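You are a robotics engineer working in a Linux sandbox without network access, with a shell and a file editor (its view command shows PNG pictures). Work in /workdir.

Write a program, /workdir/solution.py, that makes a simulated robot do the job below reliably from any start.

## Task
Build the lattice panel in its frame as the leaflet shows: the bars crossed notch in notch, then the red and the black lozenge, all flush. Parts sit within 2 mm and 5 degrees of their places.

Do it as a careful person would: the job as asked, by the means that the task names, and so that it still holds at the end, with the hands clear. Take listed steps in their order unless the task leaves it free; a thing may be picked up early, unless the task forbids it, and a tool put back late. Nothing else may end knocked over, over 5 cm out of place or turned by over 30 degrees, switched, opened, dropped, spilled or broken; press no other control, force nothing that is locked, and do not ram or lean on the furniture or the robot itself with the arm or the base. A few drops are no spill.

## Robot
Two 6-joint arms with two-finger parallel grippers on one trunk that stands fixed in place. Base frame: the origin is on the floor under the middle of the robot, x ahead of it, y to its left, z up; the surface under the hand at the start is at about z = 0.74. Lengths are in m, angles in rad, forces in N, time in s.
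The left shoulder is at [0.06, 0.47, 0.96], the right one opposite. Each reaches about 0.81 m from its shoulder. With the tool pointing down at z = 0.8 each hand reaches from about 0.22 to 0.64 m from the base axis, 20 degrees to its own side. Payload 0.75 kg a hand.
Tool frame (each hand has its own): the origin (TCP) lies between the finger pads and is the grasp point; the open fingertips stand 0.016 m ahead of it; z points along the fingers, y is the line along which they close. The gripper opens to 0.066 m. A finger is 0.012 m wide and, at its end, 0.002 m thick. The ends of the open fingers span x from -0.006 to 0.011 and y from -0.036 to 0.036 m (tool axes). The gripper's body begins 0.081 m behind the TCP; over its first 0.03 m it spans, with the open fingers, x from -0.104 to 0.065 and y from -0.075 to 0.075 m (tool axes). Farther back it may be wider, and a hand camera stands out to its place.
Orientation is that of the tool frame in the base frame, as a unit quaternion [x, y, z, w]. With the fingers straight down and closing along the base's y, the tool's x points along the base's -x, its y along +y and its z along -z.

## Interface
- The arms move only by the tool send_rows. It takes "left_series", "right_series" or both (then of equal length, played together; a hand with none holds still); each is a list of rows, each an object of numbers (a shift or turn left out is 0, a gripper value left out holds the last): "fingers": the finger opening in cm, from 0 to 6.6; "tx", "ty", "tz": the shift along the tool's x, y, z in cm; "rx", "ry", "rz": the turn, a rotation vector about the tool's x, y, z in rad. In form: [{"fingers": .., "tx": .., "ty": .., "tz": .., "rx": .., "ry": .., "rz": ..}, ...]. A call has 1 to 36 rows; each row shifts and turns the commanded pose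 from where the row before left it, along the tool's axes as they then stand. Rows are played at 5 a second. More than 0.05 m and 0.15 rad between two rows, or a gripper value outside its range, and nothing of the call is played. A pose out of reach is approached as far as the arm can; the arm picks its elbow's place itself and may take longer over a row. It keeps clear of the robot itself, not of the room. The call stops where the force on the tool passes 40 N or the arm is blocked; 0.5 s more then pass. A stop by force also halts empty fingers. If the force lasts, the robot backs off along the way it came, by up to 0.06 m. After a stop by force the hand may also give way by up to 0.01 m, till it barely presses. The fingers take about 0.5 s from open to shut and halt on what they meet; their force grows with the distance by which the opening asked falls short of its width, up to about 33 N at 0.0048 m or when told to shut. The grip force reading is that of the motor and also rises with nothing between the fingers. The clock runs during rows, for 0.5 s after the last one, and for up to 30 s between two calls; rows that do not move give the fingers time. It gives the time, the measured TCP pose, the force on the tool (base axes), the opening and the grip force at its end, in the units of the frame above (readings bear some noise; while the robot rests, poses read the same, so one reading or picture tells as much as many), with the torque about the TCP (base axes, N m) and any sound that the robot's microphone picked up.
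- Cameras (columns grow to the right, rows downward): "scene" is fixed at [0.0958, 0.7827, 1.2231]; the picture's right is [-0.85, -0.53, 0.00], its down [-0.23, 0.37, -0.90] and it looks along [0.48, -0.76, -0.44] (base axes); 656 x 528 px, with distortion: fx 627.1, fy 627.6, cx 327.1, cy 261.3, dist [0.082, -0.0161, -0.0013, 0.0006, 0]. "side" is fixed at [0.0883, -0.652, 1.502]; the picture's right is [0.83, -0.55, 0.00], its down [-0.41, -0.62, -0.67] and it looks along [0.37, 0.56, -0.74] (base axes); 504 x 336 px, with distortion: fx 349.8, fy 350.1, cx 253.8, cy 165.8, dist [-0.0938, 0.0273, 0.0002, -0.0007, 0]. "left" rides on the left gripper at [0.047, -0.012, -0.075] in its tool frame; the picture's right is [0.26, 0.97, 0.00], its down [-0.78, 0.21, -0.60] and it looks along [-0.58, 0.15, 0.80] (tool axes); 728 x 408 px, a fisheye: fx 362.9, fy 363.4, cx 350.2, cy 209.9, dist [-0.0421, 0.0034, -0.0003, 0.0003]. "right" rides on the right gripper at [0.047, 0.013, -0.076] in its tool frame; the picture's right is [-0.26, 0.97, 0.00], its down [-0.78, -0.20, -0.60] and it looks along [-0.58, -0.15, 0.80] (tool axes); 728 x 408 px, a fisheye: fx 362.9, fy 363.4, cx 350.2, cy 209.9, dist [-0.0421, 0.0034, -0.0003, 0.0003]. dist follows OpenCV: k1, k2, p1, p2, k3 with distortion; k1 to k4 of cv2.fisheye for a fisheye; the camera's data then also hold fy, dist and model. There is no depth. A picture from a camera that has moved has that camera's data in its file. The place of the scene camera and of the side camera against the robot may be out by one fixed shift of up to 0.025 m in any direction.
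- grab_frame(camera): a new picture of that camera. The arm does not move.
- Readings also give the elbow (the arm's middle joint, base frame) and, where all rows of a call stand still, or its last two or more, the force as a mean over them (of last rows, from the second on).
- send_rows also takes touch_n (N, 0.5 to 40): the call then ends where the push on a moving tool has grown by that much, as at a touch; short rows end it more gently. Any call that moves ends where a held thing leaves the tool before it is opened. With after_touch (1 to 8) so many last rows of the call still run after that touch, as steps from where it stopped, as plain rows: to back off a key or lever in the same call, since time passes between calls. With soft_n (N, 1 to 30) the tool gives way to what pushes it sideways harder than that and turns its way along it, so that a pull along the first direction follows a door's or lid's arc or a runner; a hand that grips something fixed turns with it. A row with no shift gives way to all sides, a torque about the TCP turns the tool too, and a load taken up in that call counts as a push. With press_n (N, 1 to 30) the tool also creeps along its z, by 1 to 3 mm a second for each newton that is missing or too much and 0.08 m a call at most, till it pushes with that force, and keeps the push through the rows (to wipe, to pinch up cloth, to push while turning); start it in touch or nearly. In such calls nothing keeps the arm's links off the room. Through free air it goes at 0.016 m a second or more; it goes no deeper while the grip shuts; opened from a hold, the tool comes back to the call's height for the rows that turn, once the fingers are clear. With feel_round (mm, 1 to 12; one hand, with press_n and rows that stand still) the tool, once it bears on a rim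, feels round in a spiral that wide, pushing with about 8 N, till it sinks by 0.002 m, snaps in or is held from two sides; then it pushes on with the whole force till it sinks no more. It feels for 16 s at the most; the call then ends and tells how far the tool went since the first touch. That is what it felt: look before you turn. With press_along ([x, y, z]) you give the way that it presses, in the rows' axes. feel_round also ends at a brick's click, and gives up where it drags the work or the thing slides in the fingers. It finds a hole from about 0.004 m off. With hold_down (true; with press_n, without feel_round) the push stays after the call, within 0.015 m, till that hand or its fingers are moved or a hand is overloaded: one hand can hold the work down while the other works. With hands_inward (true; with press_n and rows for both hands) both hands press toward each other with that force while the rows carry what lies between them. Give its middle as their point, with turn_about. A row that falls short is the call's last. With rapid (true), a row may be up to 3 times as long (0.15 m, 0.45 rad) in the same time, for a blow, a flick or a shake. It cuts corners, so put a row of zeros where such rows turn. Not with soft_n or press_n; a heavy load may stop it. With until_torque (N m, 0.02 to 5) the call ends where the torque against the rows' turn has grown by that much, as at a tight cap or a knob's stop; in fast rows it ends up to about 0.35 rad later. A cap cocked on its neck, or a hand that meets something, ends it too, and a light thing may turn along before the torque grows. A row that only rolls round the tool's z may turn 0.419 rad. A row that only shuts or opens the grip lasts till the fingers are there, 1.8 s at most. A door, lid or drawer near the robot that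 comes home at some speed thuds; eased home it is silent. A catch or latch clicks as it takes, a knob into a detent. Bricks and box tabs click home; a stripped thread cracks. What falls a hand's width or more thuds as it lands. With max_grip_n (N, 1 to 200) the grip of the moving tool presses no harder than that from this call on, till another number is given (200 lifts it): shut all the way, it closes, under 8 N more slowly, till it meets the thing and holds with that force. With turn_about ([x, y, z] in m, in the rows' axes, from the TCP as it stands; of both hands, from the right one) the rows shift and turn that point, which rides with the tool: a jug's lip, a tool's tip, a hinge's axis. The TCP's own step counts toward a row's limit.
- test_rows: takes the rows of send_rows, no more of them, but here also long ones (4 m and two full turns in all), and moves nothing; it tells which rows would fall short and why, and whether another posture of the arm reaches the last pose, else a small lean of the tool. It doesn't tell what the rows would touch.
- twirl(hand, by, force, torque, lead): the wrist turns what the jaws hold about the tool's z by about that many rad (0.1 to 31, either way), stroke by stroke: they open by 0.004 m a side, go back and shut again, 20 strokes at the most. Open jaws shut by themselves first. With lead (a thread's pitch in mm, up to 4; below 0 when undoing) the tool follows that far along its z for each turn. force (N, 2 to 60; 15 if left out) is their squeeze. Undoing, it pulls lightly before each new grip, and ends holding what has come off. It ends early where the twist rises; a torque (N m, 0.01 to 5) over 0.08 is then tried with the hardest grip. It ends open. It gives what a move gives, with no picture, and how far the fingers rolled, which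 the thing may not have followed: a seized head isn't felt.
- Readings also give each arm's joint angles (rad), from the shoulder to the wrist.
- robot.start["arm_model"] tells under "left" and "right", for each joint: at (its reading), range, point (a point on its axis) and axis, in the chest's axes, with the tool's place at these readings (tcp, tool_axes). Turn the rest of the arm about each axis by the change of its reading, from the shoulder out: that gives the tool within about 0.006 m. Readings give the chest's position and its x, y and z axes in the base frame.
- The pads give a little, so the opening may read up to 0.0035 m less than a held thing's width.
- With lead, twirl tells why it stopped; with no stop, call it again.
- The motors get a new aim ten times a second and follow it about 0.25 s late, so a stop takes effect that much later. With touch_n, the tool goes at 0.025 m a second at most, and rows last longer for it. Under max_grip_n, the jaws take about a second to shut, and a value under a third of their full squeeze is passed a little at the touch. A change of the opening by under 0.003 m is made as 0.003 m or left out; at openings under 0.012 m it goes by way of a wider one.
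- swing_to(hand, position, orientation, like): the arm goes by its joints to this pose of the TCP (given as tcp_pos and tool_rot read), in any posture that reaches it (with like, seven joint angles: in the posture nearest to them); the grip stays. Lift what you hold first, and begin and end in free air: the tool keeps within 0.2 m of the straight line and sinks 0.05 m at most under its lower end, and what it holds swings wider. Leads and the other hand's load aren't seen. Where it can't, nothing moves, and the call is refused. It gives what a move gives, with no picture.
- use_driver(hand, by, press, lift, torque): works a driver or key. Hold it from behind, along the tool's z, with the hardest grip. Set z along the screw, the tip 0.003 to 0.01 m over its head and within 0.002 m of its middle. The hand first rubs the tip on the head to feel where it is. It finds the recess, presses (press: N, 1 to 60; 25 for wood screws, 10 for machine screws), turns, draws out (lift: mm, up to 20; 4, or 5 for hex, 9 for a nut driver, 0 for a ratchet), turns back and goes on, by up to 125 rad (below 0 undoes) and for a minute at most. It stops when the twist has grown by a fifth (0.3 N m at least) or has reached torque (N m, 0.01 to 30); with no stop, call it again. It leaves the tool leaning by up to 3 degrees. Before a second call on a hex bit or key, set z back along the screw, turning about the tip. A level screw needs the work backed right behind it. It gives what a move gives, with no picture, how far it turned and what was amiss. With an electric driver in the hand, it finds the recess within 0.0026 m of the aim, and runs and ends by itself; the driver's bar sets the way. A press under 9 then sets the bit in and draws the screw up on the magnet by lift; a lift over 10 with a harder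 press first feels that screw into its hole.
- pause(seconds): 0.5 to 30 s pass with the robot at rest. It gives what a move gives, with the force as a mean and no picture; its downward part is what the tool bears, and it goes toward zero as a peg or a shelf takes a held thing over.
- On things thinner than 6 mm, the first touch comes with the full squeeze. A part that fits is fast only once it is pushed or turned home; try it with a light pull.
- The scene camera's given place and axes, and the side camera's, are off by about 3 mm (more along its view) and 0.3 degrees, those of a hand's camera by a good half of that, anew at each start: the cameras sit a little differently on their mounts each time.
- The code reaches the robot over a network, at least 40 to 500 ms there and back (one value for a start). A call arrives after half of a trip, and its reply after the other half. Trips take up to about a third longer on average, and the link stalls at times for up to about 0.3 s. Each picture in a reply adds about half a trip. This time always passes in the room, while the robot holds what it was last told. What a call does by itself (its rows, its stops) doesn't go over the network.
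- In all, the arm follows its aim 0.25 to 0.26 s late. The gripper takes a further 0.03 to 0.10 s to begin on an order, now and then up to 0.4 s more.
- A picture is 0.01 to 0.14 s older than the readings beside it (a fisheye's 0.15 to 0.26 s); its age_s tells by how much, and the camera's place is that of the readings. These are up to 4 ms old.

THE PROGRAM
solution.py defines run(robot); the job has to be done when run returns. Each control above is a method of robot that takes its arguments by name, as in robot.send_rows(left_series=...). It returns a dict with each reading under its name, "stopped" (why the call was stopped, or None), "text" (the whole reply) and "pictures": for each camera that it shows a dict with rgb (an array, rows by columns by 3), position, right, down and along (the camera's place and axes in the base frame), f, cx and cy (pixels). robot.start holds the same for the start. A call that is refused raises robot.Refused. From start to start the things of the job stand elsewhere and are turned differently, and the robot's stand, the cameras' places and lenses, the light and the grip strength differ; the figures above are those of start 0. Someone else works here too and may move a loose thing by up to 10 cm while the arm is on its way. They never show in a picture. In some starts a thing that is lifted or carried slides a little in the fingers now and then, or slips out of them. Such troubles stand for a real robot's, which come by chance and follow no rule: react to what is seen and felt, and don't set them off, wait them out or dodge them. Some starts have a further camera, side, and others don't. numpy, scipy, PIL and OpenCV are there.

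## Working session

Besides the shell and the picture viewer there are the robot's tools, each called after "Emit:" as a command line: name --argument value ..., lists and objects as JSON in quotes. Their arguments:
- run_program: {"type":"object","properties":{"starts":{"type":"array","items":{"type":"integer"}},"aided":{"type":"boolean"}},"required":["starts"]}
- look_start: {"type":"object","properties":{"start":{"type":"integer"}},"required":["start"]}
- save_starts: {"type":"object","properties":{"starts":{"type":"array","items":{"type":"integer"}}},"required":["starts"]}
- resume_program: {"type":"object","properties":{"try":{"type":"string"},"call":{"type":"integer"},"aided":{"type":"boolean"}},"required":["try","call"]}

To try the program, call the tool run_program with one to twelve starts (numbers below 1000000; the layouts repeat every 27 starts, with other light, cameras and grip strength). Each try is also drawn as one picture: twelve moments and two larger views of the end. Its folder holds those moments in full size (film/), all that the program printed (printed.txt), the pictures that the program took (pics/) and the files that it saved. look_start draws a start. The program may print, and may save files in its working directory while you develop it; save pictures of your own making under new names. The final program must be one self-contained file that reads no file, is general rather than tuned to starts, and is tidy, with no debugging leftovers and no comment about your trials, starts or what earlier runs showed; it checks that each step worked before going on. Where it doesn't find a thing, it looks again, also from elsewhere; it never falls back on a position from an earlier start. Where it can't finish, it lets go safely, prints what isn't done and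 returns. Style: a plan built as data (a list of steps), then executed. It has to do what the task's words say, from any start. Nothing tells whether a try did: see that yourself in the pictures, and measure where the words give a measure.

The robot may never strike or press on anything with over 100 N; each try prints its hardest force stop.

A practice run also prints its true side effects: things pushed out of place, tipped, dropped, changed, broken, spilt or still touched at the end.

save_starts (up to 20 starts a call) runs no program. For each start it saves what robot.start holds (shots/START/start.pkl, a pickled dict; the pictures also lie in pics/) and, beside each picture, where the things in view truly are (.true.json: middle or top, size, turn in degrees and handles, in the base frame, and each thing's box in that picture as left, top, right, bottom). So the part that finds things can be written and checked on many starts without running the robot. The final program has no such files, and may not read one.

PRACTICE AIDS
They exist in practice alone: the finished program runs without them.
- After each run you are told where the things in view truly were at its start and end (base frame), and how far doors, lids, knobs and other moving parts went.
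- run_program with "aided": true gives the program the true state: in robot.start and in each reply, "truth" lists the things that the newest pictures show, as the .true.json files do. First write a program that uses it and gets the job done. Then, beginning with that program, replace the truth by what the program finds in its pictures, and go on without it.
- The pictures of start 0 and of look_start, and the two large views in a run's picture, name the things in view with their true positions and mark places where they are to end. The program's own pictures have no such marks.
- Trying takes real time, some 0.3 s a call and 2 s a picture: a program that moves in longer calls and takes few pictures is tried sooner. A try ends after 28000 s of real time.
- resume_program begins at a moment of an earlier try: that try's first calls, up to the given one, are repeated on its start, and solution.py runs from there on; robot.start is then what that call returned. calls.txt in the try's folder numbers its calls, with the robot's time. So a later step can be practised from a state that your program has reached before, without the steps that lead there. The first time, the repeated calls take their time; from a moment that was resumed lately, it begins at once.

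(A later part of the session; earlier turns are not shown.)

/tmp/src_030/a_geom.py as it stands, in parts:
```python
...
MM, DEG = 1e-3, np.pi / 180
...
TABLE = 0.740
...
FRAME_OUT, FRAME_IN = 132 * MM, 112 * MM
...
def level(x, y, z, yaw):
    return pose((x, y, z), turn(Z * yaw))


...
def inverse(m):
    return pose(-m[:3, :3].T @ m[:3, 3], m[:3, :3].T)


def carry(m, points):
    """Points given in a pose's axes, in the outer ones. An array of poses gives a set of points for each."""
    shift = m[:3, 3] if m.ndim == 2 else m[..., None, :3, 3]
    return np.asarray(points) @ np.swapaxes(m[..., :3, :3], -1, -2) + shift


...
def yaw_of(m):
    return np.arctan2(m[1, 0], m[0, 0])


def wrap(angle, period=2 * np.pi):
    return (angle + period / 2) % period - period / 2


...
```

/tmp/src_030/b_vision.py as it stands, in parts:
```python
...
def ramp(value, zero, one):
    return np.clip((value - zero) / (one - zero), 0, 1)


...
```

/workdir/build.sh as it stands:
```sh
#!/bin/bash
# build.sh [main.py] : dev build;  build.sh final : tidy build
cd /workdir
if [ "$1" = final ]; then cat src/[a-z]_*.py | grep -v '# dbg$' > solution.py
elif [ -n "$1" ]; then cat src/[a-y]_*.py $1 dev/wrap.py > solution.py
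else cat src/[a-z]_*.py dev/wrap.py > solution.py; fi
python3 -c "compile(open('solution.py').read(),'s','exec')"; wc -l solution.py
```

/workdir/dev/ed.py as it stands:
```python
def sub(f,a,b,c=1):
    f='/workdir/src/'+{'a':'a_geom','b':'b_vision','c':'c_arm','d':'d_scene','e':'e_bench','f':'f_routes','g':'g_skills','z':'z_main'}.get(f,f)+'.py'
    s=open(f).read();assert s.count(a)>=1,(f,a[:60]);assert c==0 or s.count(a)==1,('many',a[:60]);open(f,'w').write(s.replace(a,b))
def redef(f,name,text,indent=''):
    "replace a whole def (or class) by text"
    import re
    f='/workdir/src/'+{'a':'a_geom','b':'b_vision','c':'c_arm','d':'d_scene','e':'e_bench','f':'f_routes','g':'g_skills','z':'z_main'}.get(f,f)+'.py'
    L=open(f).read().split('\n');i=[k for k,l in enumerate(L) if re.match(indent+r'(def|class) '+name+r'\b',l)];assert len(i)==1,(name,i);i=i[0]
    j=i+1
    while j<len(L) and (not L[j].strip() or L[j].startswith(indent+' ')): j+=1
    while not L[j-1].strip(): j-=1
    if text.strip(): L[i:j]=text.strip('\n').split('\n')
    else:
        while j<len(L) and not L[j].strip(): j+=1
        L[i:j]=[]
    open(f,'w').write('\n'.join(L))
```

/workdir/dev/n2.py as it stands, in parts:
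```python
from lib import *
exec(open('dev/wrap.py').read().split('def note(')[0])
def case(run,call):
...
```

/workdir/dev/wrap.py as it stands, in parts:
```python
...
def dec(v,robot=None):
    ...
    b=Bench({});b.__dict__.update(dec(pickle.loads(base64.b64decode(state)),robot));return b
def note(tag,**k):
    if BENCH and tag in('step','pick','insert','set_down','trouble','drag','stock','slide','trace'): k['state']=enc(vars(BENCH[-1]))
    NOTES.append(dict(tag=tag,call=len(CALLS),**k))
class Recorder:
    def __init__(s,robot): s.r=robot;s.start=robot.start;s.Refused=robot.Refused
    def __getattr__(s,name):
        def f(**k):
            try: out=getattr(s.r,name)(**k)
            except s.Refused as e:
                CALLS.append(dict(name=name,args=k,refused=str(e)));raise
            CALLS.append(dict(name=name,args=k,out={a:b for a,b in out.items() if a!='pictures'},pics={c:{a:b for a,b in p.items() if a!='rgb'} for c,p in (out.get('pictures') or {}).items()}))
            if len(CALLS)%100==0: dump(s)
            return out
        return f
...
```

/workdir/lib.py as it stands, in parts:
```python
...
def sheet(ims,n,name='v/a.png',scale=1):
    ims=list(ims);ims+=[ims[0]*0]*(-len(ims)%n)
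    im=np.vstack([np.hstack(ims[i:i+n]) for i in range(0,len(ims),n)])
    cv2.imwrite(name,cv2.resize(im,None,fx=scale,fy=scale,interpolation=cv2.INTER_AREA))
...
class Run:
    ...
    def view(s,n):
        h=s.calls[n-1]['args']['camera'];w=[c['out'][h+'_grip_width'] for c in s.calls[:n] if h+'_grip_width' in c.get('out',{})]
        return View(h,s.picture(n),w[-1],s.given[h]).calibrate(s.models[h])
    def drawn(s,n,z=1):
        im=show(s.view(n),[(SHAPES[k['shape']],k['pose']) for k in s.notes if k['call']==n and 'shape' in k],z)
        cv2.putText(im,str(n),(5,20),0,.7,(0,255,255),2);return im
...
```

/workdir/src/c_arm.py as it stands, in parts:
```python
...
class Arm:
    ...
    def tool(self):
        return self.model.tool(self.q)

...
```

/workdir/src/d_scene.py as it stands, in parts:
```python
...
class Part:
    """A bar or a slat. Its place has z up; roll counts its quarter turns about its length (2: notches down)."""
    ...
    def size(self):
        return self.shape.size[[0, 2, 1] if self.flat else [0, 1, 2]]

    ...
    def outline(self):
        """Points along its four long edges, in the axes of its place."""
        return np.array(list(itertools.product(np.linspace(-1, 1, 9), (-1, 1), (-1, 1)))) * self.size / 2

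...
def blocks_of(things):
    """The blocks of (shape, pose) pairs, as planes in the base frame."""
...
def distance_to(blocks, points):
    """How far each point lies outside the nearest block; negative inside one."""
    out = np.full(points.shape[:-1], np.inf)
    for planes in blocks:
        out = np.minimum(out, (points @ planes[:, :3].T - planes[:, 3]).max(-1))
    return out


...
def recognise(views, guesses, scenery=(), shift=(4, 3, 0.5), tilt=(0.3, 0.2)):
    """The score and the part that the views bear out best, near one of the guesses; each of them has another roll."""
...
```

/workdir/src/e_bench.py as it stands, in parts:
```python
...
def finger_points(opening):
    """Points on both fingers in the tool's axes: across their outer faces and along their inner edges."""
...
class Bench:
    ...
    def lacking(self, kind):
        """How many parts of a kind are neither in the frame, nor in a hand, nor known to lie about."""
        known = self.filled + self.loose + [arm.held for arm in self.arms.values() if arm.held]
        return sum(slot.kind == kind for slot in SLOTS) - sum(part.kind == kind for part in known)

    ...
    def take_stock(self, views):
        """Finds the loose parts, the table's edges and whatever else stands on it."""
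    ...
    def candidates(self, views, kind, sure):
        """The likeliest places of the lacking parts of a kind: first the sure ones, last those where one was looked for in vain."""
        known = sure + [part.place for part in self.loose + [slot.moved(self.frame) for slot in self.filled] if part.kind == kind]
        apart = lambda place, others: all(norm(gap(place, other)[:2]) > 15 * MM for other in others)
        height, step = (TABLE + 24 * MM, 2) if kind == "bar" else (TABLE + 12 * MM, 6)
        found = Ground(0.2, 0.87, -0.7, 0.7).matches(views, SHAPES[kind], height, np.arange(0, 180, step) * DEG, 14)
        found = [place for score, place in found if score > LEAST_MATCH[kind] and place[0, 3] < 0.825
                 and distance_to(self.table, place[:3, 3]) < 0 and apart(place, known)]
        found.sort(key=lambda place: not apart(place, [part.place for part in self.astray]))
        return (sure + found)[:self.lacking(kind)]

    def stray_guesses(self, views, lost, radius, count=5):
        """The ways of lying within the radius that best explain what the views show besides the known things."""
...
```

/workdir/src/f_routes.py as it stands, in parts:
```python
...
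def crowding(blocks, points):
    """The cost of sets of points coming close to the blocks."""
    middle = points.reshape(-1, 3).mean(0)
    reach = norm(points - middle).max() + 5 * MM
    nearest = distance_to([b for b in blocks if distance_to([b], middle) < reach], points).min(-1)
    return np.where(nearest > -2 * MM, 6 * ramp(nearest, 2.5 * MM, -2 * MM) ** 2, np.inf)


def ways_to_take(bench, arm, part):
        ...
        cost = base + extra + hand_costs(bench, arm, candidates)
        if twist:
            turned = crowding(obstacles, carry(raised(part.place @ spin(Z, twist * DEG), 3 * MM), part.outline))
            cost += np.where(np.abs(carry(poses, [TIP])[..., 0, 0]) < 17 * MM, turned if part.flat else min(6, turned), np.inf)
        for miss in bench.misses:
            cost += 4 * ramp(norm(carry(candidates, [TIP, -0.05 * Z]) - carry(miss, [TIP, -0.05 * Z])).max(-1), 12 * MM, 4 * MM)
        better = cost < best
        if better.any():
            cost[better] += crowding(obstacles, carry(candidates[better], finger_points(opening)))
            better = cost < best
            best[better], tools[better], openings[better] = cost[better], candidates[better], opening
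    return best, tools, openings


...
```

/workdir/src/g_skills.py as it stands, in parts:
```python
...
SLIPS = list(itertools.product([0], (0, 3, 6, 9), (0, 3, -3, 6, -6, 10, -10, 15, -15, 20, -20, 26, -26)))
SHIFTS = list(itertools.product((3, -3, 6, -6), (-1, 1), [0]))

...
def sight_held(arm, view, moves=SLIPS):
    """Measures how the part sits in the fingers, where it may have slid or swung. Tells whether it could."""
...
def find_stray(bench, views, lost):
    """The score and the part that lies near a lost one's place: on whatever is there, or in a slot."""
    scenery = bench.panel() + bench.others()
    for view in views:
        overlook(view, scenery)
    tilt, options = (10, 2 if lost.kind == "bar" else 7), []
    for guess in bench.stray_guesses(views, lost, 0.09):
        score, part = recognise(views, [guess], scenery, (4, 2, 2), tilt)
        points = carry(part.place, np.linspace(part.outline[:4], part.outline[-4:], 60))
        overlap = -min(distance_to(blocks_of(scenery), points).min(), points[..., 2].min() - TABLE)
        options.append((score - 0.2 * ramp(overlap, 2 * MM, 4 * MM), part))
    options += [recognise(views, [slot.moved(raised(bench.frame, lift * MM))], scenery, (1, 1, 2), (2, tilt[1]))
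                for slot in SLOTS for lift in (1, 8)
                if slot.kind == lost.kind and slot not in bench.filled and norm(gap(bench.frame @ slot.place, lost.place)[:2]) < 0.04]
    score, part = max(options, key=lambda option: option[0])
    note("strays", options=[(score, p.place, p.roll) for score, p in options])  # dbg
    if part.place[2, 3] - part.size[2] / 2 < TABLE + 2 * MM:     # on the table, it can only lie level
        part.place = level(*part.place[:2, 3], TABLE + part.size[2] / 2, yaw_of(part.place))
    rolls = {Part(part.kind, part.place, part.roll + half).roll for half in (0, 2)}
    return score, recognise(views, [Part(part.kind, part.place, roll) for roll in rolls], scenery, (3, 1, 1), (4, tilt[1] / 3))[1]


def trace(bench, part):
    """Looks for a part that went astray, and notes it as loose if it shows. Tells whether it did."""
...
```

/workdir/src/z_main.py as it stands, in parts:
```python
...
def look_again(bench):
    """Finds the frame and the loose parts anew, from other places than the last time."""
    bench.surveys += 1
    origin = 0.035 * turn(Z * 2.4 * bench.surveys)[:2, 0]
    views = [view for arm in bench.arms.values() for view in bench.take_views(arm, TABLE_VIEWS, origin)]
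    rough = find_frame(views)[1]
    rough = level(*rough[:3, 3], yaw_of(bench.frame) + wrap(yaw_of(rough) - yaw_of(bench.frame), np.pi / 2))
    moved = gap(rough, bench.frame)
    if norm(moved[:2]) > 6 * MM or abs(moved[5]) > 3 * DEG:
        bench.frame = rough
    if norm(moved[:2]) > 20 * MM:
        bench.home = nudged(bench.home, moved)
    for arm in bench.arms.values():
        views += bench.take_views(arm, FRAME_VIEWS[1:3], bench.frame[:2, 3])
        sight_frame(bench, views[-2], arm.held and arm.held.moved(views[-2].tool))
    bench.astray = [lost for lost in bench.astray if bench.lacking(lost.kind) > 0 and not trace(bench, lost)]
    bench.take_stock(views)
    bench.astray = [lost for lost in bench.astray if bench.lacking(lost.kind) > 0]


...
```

```bash
cd /workdir && ./r dev/l1.py 031_start215 966 992 2>&1 | cut -c1-200; cat > dev/tmp.py <<'EOF'
from ev import *
R=Run('031_start215')
sheet([R.drawn(c,2)[100:700,350:1150] for c in R.shots if 966<c<992],2,scale=.9)
for c in range(972,990):
    o=R.calls[c-1]['out'];print(c,R.calls[c-1]['name'],o.get('right_grip_width'),o.get('right_wrist_force'),o.get('right_tcp_pos'),[(x['centre'],x['yaw'],x['tilt']) for x in o.get('truth',[]) if 'black' in x['name'] and x['centre'][1]<-.2])
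EOF
./r dev/tmp.py
```

```text
966 1932s height [-0.7  1.1 12.2  0.3 -0.  -0.3]
967 1934s height [ 0.2 -0.3  5.6 -0.1 -0.1 -0.1]
968 1936s height [-0.5 -1.3  0.8 -0.2  0.2 -0.2]
973 0s frame sup 0.79 seen 0.00 [-0.2 -0.5  0.4  0.   0.1 -0.2]
973 0s slot sup [82. 80. 80.] seen 0.00 ends [0.8 0.4]
973 0s step == fit black slat 8
973 0s pick right black (783 -394 749|39) tip [-14.    0.    0.5] lean 36 cost 11.3 open 39
976 0s loose sup 0.78 score 0.00 [-0.9  2.5 -1.  -0.2 -0.1  0.2] (0, 0)
978 1959s reach [-0.8  0.6 -0.8  0.1  0.3  0.1]
978 1959s eased {'bearing': 1.4, 'at': np.float64(-0.8461511827901891), 'short': np.float64(-0.8461511827901891), 'flat': False}
981 0s held sup 0.03 tries [3. 3.] [ 0.  -0.1  0.2 -0.1 -0.  -0. ]
981 0s set_down right(634 -520 749|45)
983 0s held sup 0.06 tries [6. 6.] [ 0.  -0.1  0.3 -0.  -0.  -0. ]
988 1978s left [-0.7 -0.3 -1.8 -0.5  1.1  0.8]
989 1980s pick right black (633 -520 749|45) tip [-1.  0. -5.] lean 5 cost 0.0 open 30
991 0s loose sup 0.67 score 0.00 [16.6 -5.1 -5.9  0.2  0.1 -3.5] (0, 1)
991 0s trouble == a black slat is not where it was
972 send_rows 0.066 [-1.0, 1.2, -0.7] [0.2434, -0.4195, 1.0629] [([0.781, -0.397, 0.749], 40.0, 0)]
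973 grab_frame None None None [([0.781, -0.397, 0.749], 40.0, 0)]
974 send_rows 0.066 [0.6, -0.8, -0.2] [0.2434, -0.4195, 1.063] [([0.781, -0.397, 0.749], 40.0, 0)]
975 send_rows 0.066 [-6.0, -0.7, 2.2] [0.7193, -0.4196, 0.8039] [([0.781, -0.397, 0.749], 40.0, 0)]
976 grab_frame None None None [([0.781, -0.397, 0.749], 40.0, 0)]
977 send_rows 0.039 [-8.4, -0.5, 2.5] [0.7625, -0.4108, 0.7787] [([0.781, -0.397, 0.749], 40.0, 0)]
978 send_rows 0.039 [-1.6, 0.3, 1.4] [0.7615, -0.4114, 0.7608] [([0.781, -0.397, 0.749], 40.0, 0)]
979 send_rows 0.0059 [-7.8, -1.1, 2.0] [0.7616, -0.4106, 0.7601] [([0.791, -0.401, 0.758], 10.0, 15)]
980 send_rows 0.0059 [4.0, 0.4, -3.2] [0.761, -0.4108, 0.8195] [([0.791, -0.401, 0.817], 10.0, 15)]
981 grab_frame None None None [([0.791, -0.401, 0.817], 10.0, 15)]
982 send_rows 0.0059 [5.3, -2.3, -3.2] [0.6188, -0.5426, 0.8293] [([0.637, -0.52, 0.82], 45.0, 15)]
983 grab_frame None None None [([0.637, -0.519, 0.82], 45.0, 15)]
984 send_rows 0.0059 [-4.6, 0.8, 1.7] [0.6184, -0.5397, 0.7734] [([0.636, -0.516, 0.762], 45.0, 11)]
985 send_rows 0.0059 [-6.0, 1.8, 3.4] [0.6198, -0.5409, 0.7671] [([0.637, -0.517, 0.756], 45.0, 11)]
986 send_rows 0.0059 [-0.6, 2.0, 12.8] [0.6196, -0.541, 0.7665] [([0.637, -0.517, 0.755], 46.0, 10)]
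987 send_rows 0.0059 [-1.6, 0.8, 7.1] [0.6195, -0.541, 0.7667] [([0.636, -0.517, 0.755], 46.0, 10)]
988 send_rows 0.0208 [0.6, 0.4, 0.0] [0.6196, -0.541, 0.7668] [([0.64, -0.521, 0.75], 42.0, 23)]
989 send_rows 0.0208 [5.5, -1.0, -2.9] [0.6202, -0.5417, 0.7834] [([0.646, -0.528, 0.743], 42.0, 90)]
```

View /workdir/v/a.png

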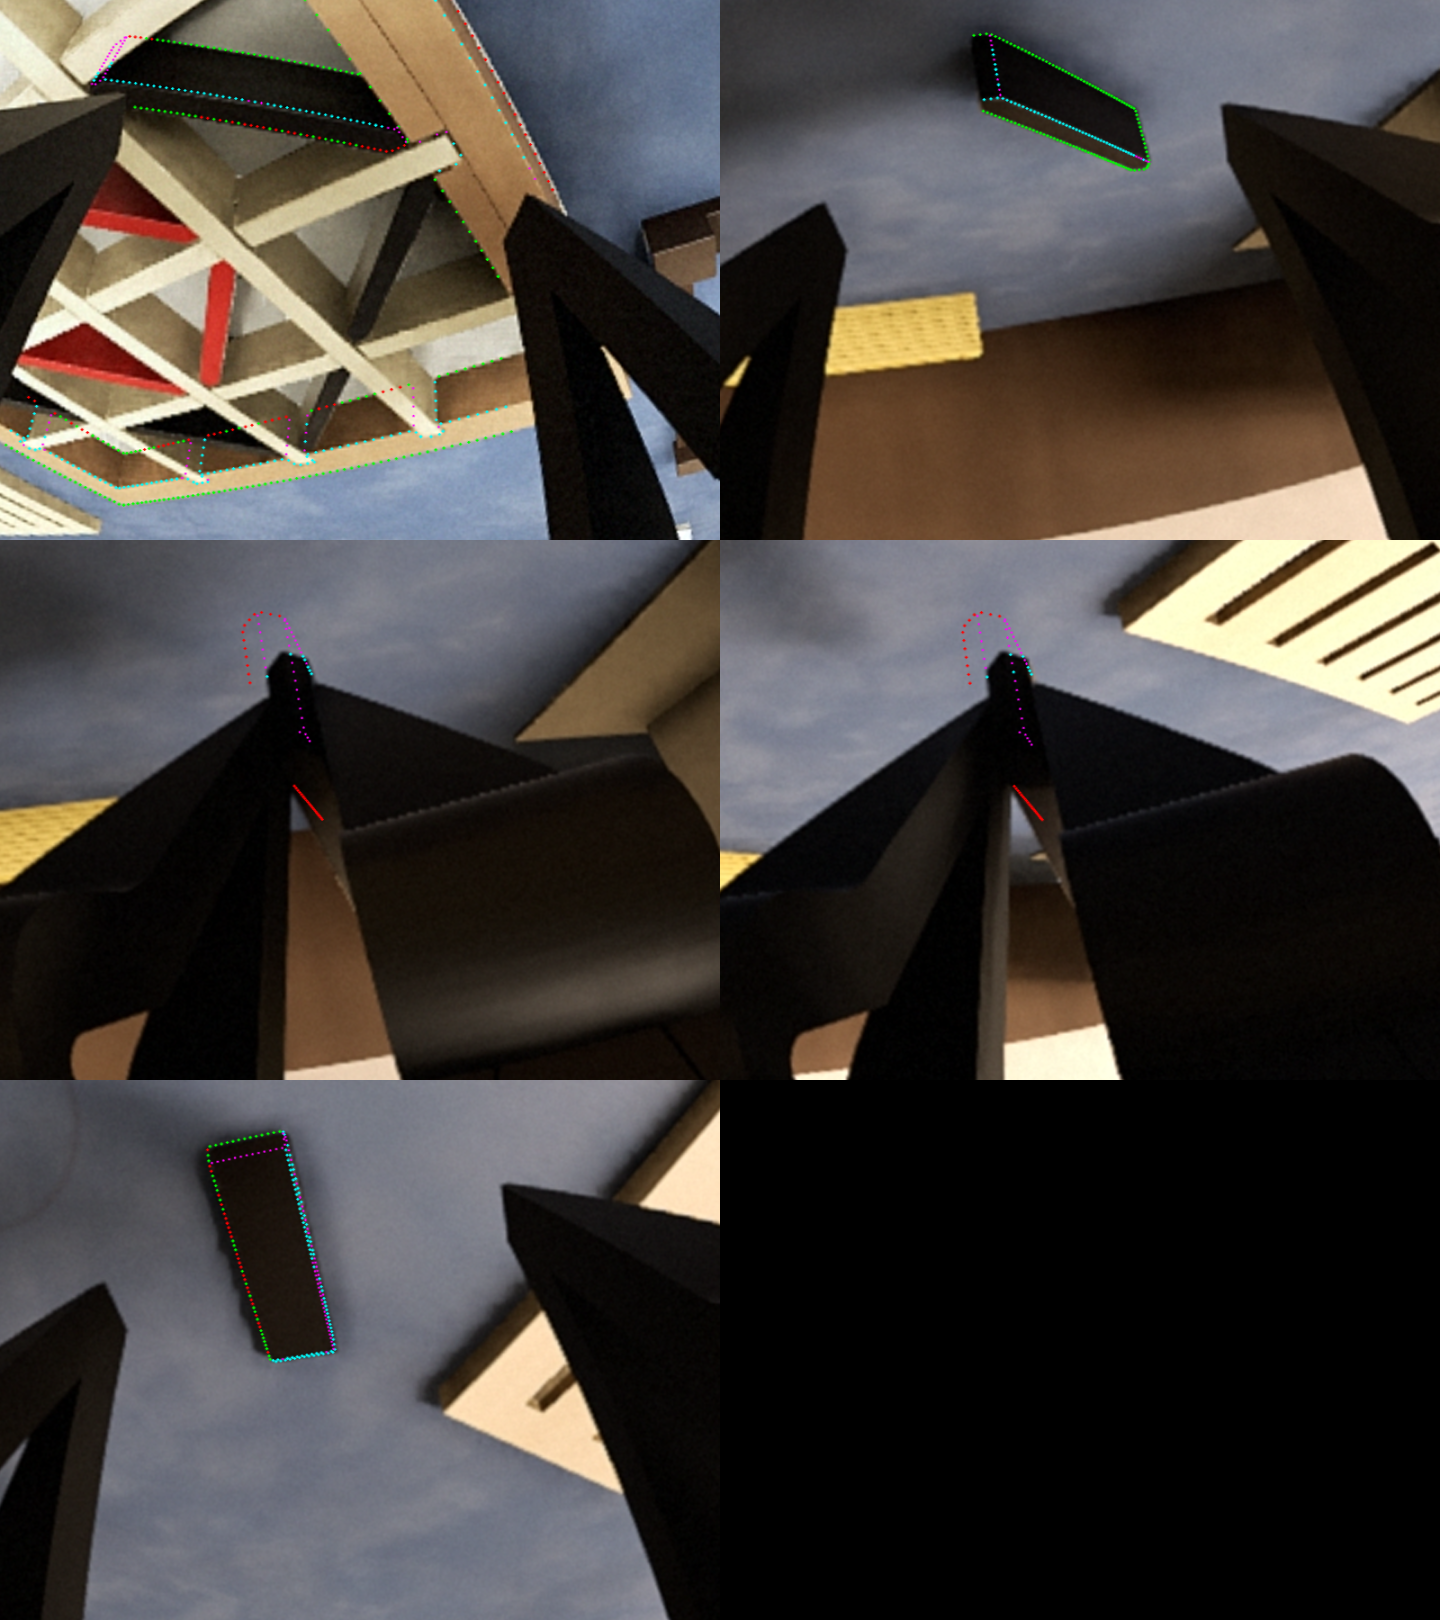

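```bash
cd /workdir && cat > dev/e.py <<'EOF'
from ed import *
sub('g','''SHIFTS = list(itertools.product((3, -3, 6, -6), (-1, 1), [0]))''','''SHIFTS = list(itertools.product((3, -3, 6, -6), (-3, -1, 1), (0, 5, -5, 10, -10, 15, -15)))''')
sub('g','''    if part.place[2, 3] - part.size[2] / 2 < TABLE + 2 * MM:     # on the table, it can only lie level
        part.place = level(*part.place[:2, 3], TABLE + part.size[2] / 2, yaw_of(part.place))
    rolls = {Part(part.kind, part.place, part.roll + half).roll for half in (0, 2)}
    return score, recognise(views, [Part(part.kind, part.place, roll) for roll in rolls], scenery, (3, 1, 1), (4, tilt[1] / 3))[1]
''','''    doubt = (3, 1, 1), (4, tilt[1] / 3)
    if part.place[2, 3] - part.size[2] / 2 < TABLE + 2 * MM:     # on the table, it can only lie level
        part.place, doubt = level(*part.place[:2, 3], TABLE + part.size[2] / 2, yaw_of(part.place)), ((3, 2, 0.3), (0.3, 0.2))
    rolls = {Part(part.kind, part.place, part.roll + half).roll for half in (0, 2)}
    final, part = recognise(views, [Part(part.kind, part.place, roll) for roll in rolls], scenery, *doubt)
    return max(score, final - penalty(part)), part
''')
sub('g','''    tilt, options = (10, 2 if lost.kind == "bar" else 7), []
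    for guess in bench.stray_guesses(views, lost, 0.09):
        score, part = recognise(views, [guess], scenery, (4, 2, 2), tilt)
        points = carry(part.place, np.linspace(part.outline[:4], part.outline[-4:], 60))
        overlap = -min(distance_to(blocks_of(scenery), points).min(), points[..., 2].min() - TABLE)
        options.append((score - 0.2 * ramp(overlap, 2 * MM, 4 * MM), part))
''','''
    def penalty(part):
        points = carry(part.place, np.linspace(part.outline[:4], part.outline[-4:], 60))
        overlap = -min(distance_to(blocks_of(scenery), points).min(), points[..., 2].min() - TABLE)
        return 0.2 * ramp(overlap, 2 * MM, 4 * MM)

    tilt, options = (10, 2 if lost.kind == "bar" else 7), []
    for guess in bench.stray_guesses(views, lost, 0.09):
        score, part = recognise(views, [guess], scenery, (4, 2, 2), tilt)
        options.append((score - penalty(part), part))
''')
sub('z','''    bench.astray = [lost for lost in bench.astray if bench.lacking(lost.kind) > 0 and not trace(bench, lost)]
    bench.take_stock(views)
    bench.astray = [lost for lost in bench.astray if bench.lacking(lost.kind) > 0]
''','''    for lost in bench.astray[::-1]:
        if bench.lacking(lost.kind) < 1 or trace(bench, lost):
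            bench.astray.remove(lost)
    bench.take_stock(views)
''')
sub('e','''                 and distance_to(self.table, place[:3, 3]) < 0 and apart(place, known)]
''','''                 and distance_to(self.table, place[:3, 3]) < 0 and apart(place, known) and not (kind == "bar" and on_rail(place))]
''')
sub('e','''        height, step = (TABLE''','''        on_rail = lambda place: FRAME_IN - 4 * MM < np.abs(carry(inverse(self.frame), place[:3, 3])).max() < FRAME_OUT
        height, step = (TABLE''')
sub('f','''            cost[better] += crowding(obstacles, carry(candidates[better], finger_points(opening)))
''','''            closing = np.concatenate([finger_points(width) for width in np.linspace(opening, part.size[1] + 7 * MM, 1 + int(play / 8))])
            cost[better] += crowding(obstacles, carry(candidates[better], closing))
''')
EOF
cd dev && python3 e.py && cd .. && cat > dev/tmp.py <<'EOF'
from ev import *
import lib
R=Run('031_start215')
exec(open('dev/wrap.py').read().split('class Recorder')[0].replace('def note(','def _note('))
S=[n['state'] for n in R.notes if n['call']==981 and 'state' in n][-1]
b=Bench({});b.__dict__.update(dec(S));arm=b.arms['right']
L=[];lib.note=lambda tag,**k:L.append((tag,k))
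for name,M in (('SHIFTS',SLIPS+SHIFTS),('wide',list(itertools.product((0,3,-3,6,-6,9,-9,12,-12), (-6,-3,0,3), (0, 5, -5, 10, -10, 15, -15,20,-20))))):
    arm=dec(S)['arms']['right'];t=time.time();v=R.view(981)
    print(name,sight_held(arm,v,M),L[-1][1]['support'],L[-1][1]['step']/[MM,MM,MM,DEG,DEG,DEG],time.time()-t,(v.tool@arm.held.place)[:3,3]*1000)
EOF
./r dev/tmp.py; ./r dev/n3.py '031_*' | tail -70
```

```text
SHIFTS False 0.03125 [ 0.04 -0.12  0.24 -0.08 -0.01 -0.01] 0.9263613224029541 [ 785.52 -398.65  806.08]
wide True 0.8214285714285714 [ 11.62  -0.08   5.94   0.19 -10.33  -0.05] 2.0744519233703613 [ 797.03 -396.68  811.91]
start202 120 bar1 sc0.59 err3 | good 0.59 bad 0.23 23s
start202 291 bar0 sc0.63 err3 | good 0.63 bad 0.44 21s
start202 370 bar2 sc0.65 err2 | good 0.64 bad 0.33 18s
start202 652 black1 sc0.72 err4 | good 0.72 bad 0.17 9s
start203 168 bar2 sc0.71 err6 | good 0.61 bad 0.44 20s
start203 298 red0 sc0.73 err5 | good 0.73 bad 0.48 7s
start203 413 red1 sc0.69 err7 | good 0.68 bad 0.31 9s
start203 508 black1 sc0.69 err1 | good 0.69 bad 0.34 14s
start203 566 black1 sc0.71 err1 | good 0.71 bad 0.26 9s
start203 667 black1 sc0.69 err0 | good 0.69 bad 0.15 10s
start203 725 black1 sc0.69 err25 | good 0.00 bad 0.69 12s <<<
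start204 150 bar0 sc0.50 err7 | good 0.49 bad 0.40 20s
start204 204 bar1 sc0.66 err6 | good 0.66 bad 0.32 21s
start204 349 bar2 sc0.57 err7 | good 0.40 bad 0.35 20s <<<
start204 412 bar3 sc0.36 err99 | good 0.00 bad 0.35 21s <<<
start204 477 bar1 sc0.36 err99 | good 0.00 bad 0.36 18s <<<
start204 539 bar1 sc0.37 err99 | good 0.00 bad 0.37 20s <<<
start206 294 red1 sc0.65 err14 | good 0.00 bad 0.65 11s <<<
start206 448 black0 sc0.72 err21 | good 0.00 bad 0.72 11s <<<
start209 223 bar2 sc0.80 err5 | good 0.67 bad 0.43 28s
start209 336 red0 sc0.66 err13 | good 0.00 bad 0.65 12s <<<
start209 522 black0 sc0.63 err4 | good 0.63 bad 0.53 8s
start209 715 black0 sc0.69 err3 | good 0.69 bad 0.00 13s
start211 116 bar0 sc0.55 err9 | good 0.20 bad 0.30 21s <<<
start211 392 red1 sc0.72 err7 | good 0.61 bad 0.00 9s
start211 495 red1 sc0.74 err6 | good 0.74 bad 0.00 9s
start211 594 black0 sc0.72 err7 | good 0.72 bad 0.00 11s
start211 761 black0 sc0.65 err0 | good 0.65 bad 0.48 8s
start211 884 black1 sc0.74 err5 | good 0.74 bad 0.33 10s
start213 101 red0 sc0.79 err3 | good 0.79 bad 0.00 8s
start213 189 bar1 sc0.66 err1 | good 0.66 bad 0.19 20s
start213 301 bar1 sc0.58 err3 | good 0.58 bad 0.36 16s
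start213 427 bar2 sc0.57 err4 | good 0.57 bad 0.27 17s
start213 490 red1 sc0.67 err2 | good 0.67 bad 0.36 7s
start213 696 black0 sc0.54 err0 | good 0.54 bad 0.19 9s
start215 207 bar0 sc0.52 err3 | good 0.52 bad 0.33 18s
start215 300 bar1 sc0.58 err4 | good 0.58 bad 0.40 16s
start215 468 bar3 sc0.80 err2 | good 0.61 bad 0.53 18s
start215 727 black0 sc0.71 err4 | good 0.71 bad 0.23 8s
start215 822 black0 sc0.49 err1 | good 0.49 bad 0.36 6s
start215 955 black0 sc0.69 err0 | good 0.69 bad 0.15 8s
start215 1040 black1 sc0.62 err7 | good 0.00 bad 0.46 10s
start216 114 bar0 sc0.73 err2 | good 0.73 bad 0.47 19s
start216 318 red1 sc0.80 err2 | good 0.80 bad 0.00 9s
start216 500 black1 sc0.68 err0 | good 0.68 bad 0.17 8s
start216 654 black1 sc0.66 err0 | good 0.65 bad 0.42 8s
start219 294 red1 sc0.79 err5 | good 0.78 bad 0.37 14s
start219 354 red1 sc0.79 err5 | good 0.78 bad 0.00 14s
start219 414 red1 sc0.80 err4 | good 0.80 bad 0.00 14s
start219 474 red1 sc0.79 err4 | good 0.79 bad 0.00 13s
start219 534 red1 sc0.79 err5 | good 0.79 bad 0.00 13s
start223 173 bar2 sc0.77 err3 | good 0.62 bad 0.55 19s
start223 256 bar2 sc0.85 err6 | good 0.67 bad 0.00 23s
start223 339 bar1 sc0.67 err5 | good 0.67 bad 0.36 18s
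start223 580 black0 sc0.53 err4 | good 0.52 bad 0.28 9s
start223 677 black0 sc0.73 err6 | good 0.73 bad 0.49 9s
start226 168 bar3 sc0.87 err12 | good 0.00 bad 0.42 24s <<<
start226 317 red1 sc0.65 err6 | good 0.63 bad 0.26 8s
start226 449 red0 sc0.75 err9 | good 0.00 bad 0.42 9s <<<
start226 518 red1 sc0.80 err5 | good 0.80 bad 0.11 11s
start226 758 black0 sc0.63 err8 | good 0.00 bad 0.43 7s <<<
```

```bash
cd /workdir && cat > dev/e.py <<'EOF'
from ed import *
sub('g','''SHIFTS = list(itertools.product((3, -3, 6, -6), (-3, -1, 1), (0, 5, -5, 10, -10, 15, -15)))''','''SHIFTS = list(itertools.product((3, -3, 6, -6, 9, -9, 12, -12), (0, -3, -6), (0, 5, -5, 10, -10, 15, -15)))''')
EOF
cd dev && python3 e.py && cd .. && ./build.sh final && python3 dev/lint.py; ./build.sh
```

```text
2104 solution.py
unused ['run']
twice []
long lines [] False
2185 solution.py
```

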